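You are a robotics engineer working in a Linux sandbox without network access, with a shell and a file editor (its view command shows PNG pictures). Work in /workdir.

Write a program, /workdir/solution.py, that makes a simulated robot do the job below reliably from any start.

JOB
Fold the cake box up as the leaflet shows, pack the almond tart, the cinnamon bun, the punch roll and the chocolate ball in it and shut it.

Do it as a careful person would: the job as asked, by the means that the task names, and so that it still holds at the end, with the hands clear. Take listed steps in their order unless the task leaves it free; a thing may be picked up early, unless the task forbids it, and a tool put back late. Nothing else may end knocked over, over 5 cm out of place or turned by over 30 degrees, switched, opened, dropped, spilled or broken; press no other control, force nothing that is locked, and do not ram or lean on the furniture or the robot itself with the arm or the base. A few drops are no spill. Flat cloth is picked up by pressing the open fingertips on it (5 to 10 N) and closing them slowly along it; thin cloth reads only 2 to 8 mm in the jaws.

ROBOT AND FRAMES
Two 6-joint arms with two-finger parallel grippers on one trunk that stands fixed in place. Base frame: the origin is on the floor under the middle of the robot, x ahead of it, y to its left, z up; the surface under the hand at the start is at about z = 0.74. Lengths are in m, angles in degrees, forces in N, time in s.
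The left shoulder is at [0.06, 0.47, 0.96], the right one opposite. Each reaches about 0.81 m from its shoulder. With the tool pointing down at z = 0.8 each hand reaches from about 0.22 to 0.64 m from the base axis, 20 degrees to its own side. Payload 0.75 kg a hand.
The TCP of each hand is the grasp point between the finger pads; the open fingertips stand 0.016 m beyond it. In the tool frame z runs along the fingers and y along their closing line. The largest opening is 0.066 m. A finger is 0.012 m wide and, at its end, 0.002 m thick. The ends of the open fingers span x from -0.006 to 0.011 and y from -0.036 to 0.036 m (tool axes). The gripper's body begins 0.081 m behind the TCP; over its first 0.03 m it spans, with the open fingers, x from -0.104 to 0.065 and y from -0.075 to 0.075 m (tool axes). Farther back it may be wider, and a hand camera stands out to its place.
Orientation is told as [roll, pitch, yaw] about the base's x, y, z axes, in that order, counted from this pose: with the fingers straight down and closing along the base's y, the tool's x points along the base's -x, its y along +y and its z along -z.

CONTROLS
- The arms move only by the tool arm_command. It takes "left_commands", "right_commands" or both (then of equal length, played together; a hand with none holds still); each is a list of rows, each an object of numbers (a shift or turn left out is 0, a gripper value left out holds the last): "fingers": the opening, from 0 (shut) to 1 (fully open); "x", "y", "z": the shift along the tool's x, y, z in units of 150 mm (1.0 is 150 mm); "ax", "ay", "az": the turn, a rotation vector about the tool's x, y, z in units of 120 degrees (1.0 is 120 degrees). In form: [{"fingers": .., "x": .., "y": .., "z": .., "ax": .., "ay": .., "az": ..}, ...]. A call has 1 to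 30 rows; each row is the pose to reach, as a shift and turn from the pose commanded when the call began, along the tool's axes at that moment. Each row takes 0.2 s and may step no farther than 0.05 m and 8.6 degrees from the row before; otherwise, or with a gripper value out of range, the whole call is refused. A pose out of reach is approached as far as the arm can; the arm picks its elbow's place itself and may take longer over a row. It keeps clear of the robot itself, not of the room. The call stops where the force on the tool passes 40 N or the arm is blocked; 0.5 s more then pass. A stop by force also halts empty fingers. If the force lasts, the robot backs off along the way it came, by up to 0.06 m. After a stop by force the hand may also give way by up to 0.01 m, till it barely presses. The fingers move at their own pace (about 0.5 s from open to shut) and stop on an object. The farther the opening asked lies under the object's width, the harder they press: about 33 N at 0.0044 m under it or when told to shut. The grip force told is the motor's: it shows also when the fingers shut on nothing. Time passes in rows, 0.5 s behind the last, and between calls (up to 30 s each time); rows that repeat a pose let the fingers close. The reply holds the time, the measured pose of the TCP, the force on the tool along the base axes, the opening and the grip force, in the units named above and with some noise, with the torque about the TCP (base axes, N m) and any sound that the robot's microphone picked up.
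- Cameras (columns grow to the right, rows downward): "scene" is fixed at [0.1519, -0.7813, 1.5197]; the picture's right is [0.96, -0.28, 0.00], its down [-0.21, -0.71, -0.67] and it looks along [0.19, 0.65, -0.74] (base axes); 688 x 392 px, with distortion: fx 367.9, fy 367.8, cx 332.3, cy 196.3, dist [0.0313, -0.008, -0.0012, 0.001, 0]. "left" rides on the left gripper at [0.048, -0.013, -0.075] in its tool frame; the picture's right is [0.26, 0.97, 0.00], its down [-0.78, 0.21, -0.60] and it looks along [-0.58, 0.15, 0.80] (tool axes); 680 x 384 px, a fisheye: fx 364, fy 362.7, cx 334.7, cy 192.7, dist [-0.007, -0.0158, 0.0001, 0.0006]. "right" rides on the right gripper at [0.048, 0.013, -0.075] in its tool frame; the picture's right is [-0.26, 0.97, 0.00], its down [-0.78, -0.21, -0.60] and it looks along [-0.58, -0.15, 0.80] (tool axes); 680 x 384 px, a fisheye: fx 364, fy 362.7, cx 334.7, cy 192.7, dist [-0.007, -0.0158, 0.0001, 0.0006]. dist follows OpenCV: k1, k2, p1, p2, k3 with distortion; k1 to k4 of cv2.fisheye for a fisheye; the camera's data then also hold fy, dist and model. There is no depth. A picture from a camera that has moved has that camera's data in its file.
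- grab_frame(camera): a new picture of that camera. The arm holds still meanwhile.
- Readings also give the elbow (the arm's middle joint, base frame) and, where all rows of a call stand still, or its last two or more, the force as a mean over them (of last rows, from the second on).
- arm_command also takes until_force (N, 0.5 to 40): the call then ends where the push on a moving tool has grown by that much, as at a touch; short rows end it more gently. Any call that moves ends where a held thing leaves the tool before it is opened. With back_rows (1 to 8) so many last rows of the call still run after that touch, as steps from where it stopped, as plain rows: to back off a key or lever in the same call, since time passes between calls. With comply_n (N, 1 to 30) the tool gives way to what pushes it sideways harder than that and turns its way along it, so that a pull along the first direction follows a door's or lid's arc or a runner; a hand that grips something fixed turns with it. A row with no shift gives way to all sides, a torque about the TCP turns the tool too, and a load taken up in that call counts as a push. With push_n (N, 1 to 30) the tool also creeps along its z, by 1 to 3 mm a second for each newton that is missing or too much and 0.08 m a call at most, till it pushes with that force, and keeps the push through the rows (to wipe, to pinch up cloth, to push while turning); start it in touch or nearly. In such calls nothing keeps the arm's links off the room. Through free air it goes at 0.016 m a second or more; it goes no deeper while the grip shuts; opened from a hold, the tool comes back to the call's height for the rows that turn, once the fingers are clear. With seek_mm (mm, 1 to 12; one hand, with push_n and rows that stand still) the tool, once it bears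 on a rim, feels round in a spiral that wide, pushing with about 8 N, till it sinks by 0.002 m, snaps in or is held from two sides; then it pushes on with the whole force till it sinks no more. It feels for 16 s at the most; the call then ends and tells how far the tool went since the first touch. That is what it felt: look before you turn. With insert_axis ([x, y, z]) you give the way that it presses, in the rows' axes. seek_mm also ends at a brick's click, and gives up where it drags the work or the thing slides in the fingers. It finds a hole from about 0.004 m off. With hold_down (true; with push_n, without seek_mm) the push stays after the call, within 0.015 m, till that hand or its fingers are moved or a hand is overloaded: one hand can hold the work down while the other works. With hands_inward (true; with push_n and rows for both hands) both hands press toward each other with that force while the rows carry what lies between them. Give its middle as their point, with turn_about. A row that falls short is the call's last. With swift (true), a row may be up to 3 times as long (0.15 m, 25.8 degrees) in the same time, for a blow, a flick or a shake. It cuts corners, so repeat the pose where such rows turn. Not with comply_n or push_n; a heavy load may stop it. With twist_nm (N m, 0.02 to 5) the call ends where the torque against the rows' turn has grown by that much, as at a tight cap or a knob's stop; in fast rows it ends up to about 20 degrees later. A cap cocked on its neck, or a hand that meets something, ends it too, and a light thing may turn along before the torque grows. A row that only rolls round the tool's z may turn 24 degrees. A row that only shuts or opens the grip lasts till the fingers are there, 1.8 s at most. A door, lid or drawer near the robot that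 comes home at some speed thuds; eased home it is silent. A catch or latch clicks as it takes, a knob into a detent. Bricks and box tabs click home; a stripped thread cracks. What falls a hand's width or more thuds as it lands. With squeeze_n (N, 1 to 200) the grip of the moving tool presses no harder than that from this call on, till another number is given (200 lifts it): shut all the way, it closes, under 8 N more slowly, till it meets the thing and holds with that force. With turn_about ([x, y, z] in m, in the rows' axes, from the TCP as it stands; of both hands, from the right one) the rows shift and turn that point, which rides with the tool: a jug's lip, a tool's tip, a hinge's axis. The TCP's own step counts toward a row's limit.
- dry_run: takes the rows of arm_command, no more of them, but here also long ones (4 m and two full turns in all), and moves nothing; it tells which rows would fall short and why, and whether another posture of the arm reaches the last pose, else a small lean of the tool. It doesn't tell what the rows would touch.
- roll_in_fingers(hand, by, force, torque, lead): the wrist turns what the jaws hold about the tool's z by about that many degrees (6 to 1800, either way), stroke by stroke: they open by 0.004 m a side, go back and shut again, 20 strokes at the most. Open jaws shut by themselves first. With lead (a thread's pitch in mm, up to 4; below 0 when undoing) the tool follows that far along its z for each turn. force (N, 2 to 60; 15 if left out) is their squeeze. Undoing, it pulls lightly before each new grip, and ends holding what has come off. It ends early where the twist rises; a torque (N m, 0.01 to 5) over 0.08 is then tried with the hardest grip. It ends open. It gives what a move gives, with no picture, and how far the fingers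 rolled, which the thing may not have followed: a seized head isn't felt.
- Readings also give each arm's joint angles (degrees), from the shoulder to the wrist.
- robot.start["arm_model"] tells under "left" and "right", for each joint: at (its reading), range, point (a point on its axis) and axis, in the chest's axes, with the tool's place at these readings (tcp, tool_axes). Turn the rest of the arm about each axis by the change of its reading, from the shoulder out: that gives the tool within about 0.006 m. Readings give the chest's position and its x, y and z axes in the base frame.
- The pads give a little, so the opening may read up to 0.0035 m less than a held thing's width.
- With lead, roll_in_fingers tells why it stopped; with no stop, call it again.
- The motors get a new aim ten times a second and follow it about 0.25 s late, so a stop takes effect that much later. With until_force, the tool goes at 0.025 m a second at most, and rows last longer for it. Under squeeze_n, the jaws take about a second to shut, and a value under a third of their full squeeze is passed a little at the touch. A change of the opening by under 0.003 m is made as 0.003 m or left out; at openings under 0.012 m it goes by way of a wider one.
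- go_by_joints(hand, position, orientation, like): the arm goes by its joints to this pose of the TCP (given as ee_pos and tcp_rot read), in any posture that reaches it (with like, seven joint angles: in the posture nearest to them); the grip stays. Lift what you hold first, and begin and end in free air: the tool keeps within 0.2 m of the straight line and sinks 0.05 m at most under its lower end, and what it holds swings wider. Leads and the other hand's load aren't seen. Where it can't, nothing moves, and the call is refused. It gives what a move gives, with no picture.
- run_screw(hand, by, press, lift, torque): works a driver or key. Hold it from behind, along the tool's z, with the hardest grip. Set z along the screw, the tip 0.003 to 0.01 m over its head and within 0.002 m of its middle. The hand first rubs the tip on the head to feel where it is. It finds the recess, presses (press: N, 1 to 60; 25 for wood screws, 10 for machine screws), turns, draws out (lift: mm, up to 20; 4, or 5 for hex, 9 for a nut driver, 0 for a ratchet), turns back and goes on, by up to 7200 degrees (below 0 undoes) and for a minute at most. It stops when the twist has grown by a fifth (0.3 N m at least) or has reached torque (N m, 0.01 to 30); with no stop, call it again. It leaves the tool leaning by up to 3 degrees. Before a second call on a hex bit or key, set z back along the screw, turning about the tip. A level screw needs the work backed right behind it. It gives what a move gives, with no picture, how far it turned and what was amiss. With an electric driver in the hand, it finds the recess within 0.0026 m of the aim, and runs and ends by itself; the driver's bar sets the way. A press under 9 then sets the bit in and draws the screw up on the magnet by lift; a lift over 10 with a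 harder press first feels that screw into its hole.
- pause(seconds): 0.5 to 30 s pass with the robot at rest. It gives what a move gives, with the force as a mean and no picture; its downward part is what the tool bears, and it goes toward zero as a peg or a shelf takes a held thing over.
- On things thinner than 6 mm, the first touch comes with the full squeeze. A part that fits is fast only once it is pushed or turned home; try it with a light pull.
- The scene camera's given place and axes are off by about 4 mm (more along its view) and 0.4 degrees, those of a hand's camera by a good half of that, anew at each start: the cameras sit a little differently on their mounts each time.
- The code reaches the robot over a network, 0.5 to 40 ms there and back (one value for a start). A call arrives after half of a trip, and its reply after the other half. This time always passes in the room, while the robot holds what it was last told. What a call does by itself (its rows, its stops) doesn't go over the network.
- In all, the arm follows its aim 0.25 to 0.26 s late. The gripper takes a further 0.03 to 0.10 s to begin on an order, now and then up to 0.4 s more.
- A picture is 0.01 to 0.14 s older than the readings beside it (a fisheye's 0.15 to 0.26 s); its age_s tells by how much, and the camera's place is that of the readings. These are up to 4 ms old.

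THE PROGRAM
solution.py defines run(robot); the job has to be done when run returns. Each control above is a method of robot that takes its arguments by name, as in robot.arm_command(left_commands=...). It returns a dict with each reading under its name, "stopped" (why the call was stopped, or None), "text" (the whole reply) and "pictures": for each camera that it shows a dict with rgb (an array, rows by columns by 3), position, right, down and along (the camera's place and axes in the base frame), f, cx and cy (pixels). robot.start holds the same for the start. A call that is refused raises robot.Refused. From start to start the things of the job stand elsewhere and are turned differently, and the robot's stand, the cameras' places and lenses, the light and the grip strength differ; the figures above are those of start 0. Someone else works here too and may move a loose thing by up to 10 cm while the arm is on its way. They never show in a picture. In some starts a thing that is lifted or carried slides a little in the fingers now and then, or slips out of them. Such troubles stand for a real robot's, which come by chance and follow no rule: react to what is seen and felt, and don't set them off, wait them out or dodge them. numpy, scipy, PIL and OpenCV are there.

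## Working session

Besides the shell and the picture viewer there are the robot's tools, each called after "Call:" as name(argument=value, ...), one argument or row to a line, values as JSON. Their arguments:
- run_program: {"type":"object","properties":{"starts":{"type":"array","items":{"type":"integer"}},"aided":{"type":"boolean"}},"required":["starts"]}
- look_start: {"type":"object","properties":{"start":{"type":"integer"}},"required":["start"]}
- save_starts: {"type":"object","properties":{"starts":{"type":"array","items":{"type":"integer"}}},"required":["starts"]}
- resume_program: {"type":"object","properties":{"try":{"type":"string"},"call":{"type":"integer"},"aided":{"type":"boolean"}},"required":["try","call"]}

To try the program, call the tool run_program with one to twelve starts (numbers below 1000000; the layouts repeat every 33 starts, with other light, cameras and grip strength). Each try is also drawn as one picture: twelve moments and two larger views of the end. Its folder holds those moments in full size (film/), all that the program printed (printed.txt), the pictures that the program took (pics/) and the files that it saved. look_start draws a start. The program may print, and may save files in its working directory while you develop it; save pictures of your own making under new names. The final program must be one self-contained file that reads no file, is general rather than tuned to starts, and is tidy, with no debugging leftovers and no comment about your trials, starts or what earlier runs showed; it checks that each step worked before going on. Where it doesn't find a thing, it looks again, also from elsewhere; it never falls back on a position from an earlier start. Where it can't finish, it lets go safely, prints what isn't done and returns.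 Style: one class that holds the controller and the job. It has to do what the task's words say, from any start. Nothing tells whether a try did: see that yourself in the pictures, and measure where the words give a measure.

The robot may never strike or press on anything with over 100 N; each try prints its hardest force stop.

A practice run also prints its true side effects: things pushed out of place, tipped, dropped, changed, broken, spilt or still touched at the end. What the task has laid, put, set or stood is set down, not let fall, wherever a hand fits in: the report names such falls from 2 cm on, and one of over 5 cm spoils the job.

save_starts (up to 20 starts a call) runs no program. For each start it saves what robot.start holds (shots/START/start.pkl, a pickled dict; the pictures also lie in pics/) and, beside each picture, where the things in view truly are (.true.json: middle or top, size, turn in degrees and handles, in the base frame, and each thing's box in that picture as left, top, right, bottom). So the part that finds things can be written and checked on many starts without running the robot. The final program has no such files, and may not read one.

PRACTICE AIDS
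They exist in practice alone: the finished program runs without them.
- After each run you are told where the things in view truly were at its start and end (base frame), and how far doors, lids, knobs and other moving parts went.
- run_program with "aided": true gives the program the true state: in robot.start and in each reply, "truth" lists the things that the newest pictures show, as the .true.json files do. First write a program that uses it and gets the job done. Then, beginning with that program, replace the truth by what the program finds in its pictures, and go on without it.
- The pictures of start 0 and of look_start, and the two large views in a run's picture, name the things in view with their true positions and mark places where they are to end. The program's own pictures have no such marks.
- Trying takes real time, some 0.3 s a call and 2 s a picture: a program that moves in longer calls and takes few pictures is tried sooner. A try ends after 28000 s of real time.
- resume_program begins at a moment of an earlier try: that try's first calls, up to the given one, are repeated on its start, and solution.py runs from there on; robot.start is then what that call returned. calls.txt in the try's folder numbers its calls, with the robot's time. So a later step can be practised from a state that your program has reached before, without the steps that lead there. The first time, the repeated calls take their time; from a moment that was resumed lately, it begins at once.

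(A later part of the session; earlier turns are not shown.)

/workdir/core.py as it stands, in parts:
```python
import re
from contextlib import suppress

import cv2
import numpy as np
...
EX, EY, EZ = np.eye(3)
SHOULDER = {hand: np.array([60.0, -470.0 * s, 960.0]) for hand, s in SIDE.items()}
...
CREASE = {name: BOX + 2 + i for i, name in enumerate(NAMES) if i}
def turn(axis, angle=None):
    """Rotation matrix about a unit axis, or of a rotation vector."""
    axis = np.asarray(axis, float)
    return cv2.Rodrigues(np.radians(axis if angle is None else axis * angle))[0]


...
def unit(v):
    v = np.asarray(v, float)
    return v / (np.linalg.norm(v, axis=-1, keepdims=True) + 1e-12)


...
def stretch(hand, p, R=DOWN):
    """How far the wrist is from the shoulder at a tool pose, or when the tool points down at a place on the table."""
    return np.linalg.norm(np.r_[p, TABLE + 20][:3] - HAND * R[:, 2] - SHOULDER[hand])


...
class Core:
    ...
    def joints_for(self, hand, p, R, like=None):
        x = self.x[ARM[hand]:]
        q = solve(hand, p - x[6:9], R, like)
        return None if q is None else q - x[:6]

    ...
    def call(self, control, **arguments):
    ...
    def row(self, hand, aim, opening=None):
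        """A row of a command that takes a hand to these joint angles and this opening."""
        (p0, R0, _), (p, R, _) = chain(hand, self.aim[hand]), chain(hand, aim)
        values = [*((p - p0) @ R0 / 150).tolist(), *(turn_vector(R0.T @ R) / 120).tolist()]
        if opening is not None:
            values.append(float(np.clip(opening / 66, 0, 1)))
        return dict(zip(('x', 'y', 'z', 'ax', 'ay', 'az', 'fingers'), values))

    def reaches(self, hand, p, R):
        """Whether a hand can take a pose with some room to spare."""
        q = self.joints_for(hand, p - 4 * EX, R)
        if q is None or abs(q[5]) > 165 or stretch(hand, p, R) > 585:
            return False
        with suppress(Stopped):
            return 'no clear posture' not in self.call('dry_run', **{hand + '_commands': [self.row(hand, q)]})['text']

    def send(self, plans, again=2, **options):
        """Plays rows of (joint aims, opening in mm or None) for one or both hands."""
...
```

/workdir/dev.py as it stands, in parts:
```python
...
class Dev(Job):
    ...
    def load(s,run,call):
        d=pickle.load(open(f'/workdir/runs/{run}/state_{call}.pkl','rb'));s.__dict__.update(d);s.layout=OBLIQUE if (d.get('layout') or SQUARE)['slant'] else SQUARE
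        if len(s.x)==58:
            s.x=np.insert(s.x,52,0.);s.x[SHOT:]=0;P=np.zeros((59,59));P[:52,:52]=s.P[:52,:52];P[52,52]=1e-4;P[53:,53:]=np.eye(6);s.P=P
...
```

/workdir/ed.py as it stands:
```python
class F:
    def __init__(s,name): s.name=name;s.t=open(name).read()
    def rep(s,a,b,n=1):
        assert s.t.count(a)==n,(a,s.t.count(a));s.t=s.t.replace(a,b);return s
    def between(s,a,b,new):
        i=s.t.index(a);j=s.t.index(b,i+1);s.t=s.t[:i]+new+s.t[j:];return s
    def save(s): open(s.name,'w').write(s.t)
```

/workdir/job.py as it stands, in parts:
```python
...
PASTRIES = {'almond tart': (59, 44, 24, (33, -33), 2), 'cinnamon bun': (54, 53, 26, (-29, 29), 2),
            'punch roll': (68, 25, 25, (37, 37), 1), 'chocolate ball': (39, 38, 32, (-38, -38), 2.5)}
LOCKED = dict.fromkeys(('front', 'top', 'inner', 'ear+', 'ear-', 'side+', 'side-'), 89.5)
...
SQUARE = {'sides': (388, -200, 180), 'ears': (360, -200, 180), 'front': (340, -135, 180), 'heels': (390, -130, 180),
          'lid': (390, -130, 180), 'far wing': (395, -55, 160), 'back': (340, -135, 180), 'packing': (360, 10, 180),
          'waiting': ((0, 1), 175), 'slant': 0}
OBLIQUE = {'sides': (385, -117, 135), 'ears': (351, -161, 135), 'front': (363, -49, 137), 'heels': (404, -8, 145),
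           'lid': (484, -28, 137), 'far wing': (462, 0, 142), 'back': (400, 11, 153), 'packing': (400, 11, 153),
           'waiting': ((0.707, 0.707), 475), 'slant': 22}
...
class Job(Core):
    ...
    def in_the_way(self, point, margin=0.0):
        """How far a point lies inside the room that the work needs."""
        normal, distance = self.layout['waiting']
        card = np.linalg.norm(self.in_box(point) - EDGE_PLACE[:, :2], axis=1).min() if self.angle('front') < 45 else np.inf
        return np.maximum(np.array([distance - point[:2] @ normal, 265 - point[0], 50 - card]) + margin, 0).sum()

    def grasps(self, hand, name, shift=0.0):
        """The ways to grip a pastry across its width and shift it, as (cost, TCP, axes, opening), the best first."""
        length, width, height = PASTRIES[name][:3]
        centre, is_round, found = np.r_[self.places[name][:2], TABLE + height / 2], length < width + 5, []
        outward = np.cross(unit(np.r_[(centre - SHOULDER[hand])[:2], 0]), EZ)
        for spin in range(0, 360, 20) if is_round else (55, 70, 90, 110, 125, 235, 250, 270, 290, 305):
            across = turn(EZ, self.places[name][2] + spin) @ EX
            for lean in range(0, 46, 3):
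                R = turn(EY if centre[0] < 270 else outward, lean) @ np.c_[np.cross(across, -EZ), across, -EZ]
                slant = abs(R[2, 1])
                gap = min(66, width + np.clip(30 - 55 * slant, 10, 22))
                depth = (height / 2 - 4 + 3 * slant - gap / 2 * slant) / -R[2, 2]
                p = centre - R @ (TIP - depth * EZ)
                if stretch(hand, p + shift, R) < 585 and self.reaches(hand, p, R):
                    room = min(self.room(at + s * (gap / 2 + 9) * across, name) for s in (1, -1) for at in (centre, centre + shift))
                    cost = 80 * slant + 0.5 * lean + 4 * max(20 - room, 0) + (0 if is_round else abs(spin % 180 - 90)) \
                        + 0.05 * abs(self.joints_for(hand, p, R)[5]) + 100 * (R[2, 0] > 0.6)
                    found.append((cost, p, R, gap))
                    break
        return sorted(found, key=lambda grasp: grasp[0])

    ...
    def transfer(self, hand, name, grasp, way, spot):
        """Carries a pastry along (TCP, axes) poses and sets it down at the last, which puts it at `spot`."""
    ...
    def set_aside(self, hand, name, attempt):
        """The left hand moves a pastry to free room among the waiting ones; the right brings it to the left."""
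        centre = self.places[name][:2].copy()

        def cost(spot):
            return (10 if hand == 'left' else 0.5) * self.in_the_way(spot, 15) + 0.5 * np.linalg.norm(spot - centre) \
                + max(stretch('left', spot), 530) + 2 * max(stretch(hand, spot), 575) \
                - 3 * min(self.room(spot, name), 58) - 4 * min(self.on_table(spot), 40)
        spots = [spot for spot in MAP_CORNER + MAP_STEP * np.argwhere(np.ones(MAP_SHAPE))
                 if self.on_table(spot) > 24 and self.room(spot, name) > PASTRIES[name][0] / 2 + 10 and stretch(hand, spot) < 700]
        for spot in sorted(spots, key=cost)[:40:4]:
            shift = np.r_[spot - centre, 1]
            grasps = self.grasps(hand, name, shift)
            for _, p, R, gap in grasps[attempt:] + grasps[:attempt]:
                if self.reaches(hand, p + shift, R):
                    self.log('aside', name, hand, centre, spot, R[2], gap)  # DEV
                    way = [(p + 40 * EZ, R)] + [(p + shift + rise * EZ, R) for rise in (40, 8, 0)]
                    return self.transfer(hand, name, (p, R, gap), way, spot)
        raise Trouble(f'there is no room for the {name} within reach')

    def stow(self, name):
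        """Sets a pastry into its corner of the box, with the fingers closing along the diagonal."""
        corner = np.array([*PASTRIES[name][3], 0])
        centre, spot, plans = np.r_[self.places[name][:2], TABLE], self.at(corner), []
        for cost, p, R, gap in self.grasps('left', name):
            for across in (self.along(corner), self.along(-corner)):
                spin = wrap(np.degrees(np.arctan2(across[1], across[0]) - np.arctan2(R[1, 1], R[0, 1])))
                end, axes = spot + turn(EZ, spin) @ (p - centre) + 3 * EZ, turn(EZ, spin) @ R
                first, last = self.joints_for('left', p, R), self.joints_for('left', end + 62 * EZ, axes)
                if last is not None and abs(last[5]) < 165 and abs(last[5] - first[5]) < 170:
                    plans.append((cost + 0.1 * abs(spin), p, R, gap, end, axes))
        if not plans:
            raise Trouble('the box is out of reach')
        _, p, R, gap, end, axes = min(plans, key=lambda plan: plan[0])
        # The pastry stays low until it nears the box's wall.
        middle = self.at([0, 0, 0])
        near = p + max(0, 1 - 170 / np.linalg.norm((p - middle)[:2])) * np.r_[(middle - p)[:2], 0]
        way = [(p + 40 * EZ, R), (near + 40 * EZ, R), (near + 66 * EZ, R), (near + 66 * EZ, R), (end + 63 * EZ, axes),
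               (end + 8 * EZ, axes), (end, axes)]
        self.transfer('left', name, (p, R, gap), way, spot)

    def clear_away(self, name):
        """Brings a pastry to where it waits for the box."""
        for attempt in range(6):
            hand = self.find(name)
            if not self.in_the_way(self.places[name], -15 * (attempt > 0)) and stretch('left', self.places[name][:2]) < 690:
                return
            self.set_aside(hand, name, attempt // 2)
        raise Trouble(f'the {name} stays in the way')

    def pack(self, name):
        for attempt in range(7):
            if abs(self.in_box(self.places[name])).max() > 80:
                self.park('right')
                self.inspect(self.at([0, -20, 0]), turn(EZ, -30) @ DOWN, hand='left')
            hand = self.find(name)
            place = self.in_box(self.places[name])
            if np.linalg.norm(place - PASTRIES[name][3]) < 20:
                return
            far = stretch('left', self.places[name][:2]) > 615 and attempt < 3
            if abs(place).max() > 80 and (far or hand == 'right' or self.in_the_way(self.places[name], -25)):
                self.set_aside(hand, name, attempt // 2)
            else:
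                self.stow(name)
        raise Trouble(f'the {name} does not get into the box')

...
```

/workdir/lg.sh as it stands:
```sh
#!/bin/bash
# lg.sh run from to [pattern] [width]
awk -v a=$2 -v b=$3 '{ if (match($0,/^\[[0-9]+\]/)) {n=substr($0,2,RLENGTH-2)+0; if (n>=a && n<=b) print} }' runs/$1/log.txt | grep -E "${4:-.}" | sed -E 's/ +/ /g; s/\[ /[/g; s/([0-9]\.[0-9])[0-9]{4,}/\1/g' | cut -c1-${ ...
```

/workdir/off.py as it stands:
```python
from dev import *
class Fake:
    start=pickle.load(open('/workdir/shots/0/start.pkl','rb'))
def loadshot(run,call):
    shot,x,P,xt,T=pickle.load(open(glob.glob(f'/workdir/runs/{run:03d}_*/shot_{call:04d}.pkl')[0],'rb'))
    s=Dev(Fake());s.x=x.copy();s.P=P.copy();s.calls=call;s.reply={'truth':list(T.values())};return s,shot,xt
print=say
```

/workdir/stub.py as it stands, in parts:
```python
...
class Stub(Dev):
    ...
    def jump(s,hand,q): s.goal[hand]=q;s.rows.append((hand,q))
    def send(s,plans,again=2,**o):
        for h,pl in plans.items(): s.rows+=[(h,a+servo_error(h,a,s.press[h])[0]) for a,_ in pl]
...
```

```bash
cd /workdir && cat > t29.py <<'E'
from off import *
for f in ('091_start3/state_267','091_start23/state_192','091_start30/state_241'):
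    d=pickle.load(open(f'runs/{f}.pkl','rb'));T=d['table'][:,0];M=np.array([[.707,-.707],[.707,.707]])
    print(f,[tuple(int(v) for v in M@p) for p in T]);print({k[:5]:v.round() for k,v in d['places'].items()},[round(stretch('left',v[:2])) for v in d['places'].values()])
E
python3 t29.py; ./lg.sh 091_start2 0 2000 "aside|TROUBLE" 150 | head -12;  ./lg.sh 091_start23 0 200 "aside|STOP" 150 | head -12;  ./lg.sh 091_start30 0 250 "aside|STOP" 150 | head -12
```

```text
091_start3/state_267 [(431, 600), (247, 600), (212, 593), (197, 579), (197, 240), (212, 226), (354, 97), (586, 445)]
{'punch': array([520., 183.,  35.]), 'cinna': array([583., 121.,   0.]), 'choco': array([586., 186.,   0.]), 'almon': array([569., 244.,  41.])} [542, 629, 598, 557]
091_start23/state_192 [(424, 282), (586, 445), (282, 749), (169, 749), (155, 735), (155, 311), (292, 152)]
{'punch': array([559., 196., -78.]), 'cinna': array([511., 209.,   0.]), 'almon': array([569., 293.,  44.]), 'choco': array([604., 111.,   0.])} [569, 521, 539, 652]
091_start30/state_241 [(381, 650), (169, 650), (155, 636), (155, 141), (162, 120), (183, 98), (328, 145), (586, 445)]
{'cinna': array([549., 174.,   0.]), 'choco': array([580., 125.,   0.]), 'almon': array([486., 212.,  84.]), 'punch': array([575., 247., -56.])} [572, 624, 498, 561]
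[64] aside punch roll left [337.8 -77.4] [510. 190.] [-0.1 0.1 -1. ] 47.0
[95] aside almond tart right [517.6 -61.4] [420. -20.] [-0.1 0.1 -1. ] 66
[123] aside almond tart left [414.7 -20.7] [570. 130.] [-0.1 -0.1 -1. ] 65.8
[161] aside cinnamon bun left [348.2 39.4] [620. 80.] [-0.5 -0.1 -0.8] 66
[201] aside chocolate ball right [654.5 -134.2] [360. 20.] [-0.5 -0. -0.8] 60.0
[237] aside chocolate ball left [352.1 17.5] [510. 130.] [0. 0. -1.] 60.0
[271] aside chocolate ball left [503.7 135.9] [510. 130.] [0. 0. -1.] 60.0
[304] aside chocolate ball left [505.3 132.6] [510. 130.] [0. 0. -1.] 60.0
[338] aside chocolate ball left [505. 132.2] [510. 130.] [0. 0. -1.] 60.0
[372] aside chocolate ball left [510. 130.4] [510. 130.] [0. 0. -1.] 60.0
[68] aside almond tart left [519.8 65.2] [570. 290.] [-0. -0.2 -1. ] 65.4
[91] aside almond tart right [562.7 -7.8] [370. 20.] [-0.5 -0. -0.9] 66
[120] aside almond tart left [369.9 21.7] [570. 290.] [0. 0. -1.] 66
[158] aside cinnamon bun left [687.3 149.7] [490. 220.] [-0.6 0. -0.8] 66
[168] STOP out of reach, approached as far as the arm can: row 9 (row 9: the arm can't take that pose from this posture; short by 0.018 m and 0.0 degr
[63] aside punch roll left [678.9 128.3] [520. 210.] [-0.5 0.4 -0.8] 35.7
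[73] STOP out of reach, approached as far as the arm can: row 9 (row 9: the arm can't take that pose from this posture; short by 0.011 m and 0.0 degre
[74] STOP out of reach, approached as far as the arm can: row 1 (row 1: the arm can't take that pose from this posture; short by 0.009 m and 0.0 degre
[96] aside almond tart left [469. -26.5] [490. 210.] [-0.2 0.2 -1. ] 62.7
[134] aside cinnamon bun right [574.9 -9.3] [340. 30.] [-0.5 -0.1 -0.8] 66
[170] aside cinnamon bun left [336.1 33.3] [550. 170.] [0. 0. -1.] 66
[211] aside chocolate ball left [543.1 101.2] [580. 120.] [-0.3 0.1 -1. ] 60.0
```

```bash
cd /workdir && python3 - <<'E'
from ed import F
F('core.py').between('    def reaches(','    def send(','''    def reaches(self, hand, p, R):
        """Whether a hand can take a pose with some room to spare, and with its wrist well bent."""
        q = self.joints_for(hand, p - 4 * EX, R)
        if q is None or abs(q[3]) > 100 or q[4] < 14 or abs(q[5]) > 165 or stretch(hand, p, R) > 585:
            return False
        with suppress(Stopped):
            return p[0] > 340 or 'no clear posture' not in self.call('dry_run', **{hand + '_commands': [self.row(hand, q)]})['text']

''').save()
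F('job.py').rep('''        outward = np.cross(unit(np.r_[(centre - SHOULDER[hand])[:2], 0]), EZ)
''','''        outward = np.cross(unit(np.r_[(centre - SHOULDER[hand])[:2], 0]), EZ)
        axes = [EY] if centre[0] < 270 else [turn(EZ, swing) @ outward for swing in (0, 30, -30)]
''').rep('''            for lean in range(0, 46, 3):
                R = turn(EY if centre[0] < 270 else outward, lean) @ np.c_''','''            for lean, axis in product(range(0, 46, 3), axes):
                R = turn(axis, lean) @ np.c_''').rep('''        """The left hand moves a pastry to free room among the waiting ones; the right brings it to the left."""
''','''        """The left hand moves a pastry to free room among the waiting ones; the right brings it to the left.

        Returns whether there is a better place for it than where it lies.
        """
''').rep('''        for spot in sorted(spots, key=cost)[:40:4]:
            shift = np.r_[spot - centre, 1]
''','''        spots.sort(key=cost)
        for spot in spots[:24:3] + spots[24:120:12]:
            shift = np.r_[spot - centre, 1]
            if np.linalg.norm(shift) < 16:
                return False
''').rep('''                    return self.transfer(hand, name, (p, R, gap), way, spot)
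''','''                    self.transfer(hand, name, (p, R, gap), way, spot)
                    return True
''').rep('''self.grasps('left', name):
''','''self.grasps('left', name, spot - centre):
''').rep('''                first, last = self.joints_for('left', p, R), self.joints_for('left', end + 62 * EZ, axes)
                if last is not None and abs(last[5]) < 165 and abs(last[5] - first[5]) < 170:
''','''                first, last = self.joints_for('left', p, R), self.joints_for('left', end + 62 * EZ, axes)
                if last is not None and stretch('left', end, axes) < 592 and abs(last[5]) < 165 and abs(last[5] - first[5]) < 170:
''').rep('''            if not self.in_the_way(self.places[name], -15 * (attempt > 0)) and stretch('left', self.places[name][:2]) < 690:
                return
            self.set_aside(hand, name, attempt // 2)
''','''            waits = not self.in_the_way(self.places[name], -15 * (attempt > 0)) and stretch('left', self.places[name][:2]) < 690
            if waits or not self.set_aside(hand, name, attempt // 2):
                return
''').rep('''            if abs(place).max() > 80 and (far or hand == 'right' or self.in_the_way(self.places[name], -25)):
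                self.set_aside(hand, name, attempt // 2)
            else:
                self.stow(name)
''','''            awkward = abs(place).max() > 80 and (far or hand == 'right' or self.in_the_way(self.places[name], -30))
            if not (awkward and self.set_aside(hand, name, attempt // 2)):
                self.stow(name)
''').save()
F('core.py').rep('from contextlib import suppress\n','from contextlib import suppress\nfrom itertools import product\n').save()
E
cat > t30.py <<'E'
from stub import *
import time
for lay in (SQUARE,OBLIQUE):
    s=Stub(lay,'packing')
    for n,a in LOCKED.items(): s.x[CREASE[n]]=a
    s.transfer=lambda hand,name,g,way,spot: print(name,'z',g[1][:,2].round(2),'end',np.round(way[-1][1][:,2]*100),round(stretch(hand,*way[-1])),g[2])
    s.places={'punch roll':np.array([520.,183,35]),'cinnamon bun':np.array([549.,174,0]),'chocolate ball':np.array([586.,186,0]),'almond tart':np.array([569.,244,41])}
    for n in PASTRIES: t=time.time();s.stow(n);print(round(time.time()-t,2))
E
python3 t30.py; cat solution.py
```

```text
almond tart z [ 0.  0. -1.] end [   0.    0. -100.] 503 66
0.01
cinnamon bun z [ 0. -0. -1.] end [   5.    0. -100.] 583 66
0.02
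punch roll z [ 0.  0. -1.] end [   0.    0. -100.] 566 47.0
0.01
chocolate ball z [ 0.1 -0.1 -1. ] end [  8.  -7. -99.] 523 60.0
0.03
almond tart z [ 0.  0. -1.] end [   0.    0. -100.] 528 66
0.01
cinnamon bun z [ 0.1 -0.1 -1. ] end [ 14.  -6. -99.] 584 66
0.02
punch roll z [ 0.  0. -1.] end [   0.    0. -100.] 560 47.0
0.01
chocolate ball z [ 0.1 -0.1 -1. ] end [ -0. -10. -99.] 578 60.0
0.02
import sys;sys.path.insert(0,'/workdir')
from dev import *
def run(robot):
    Dev(robot).play()
```

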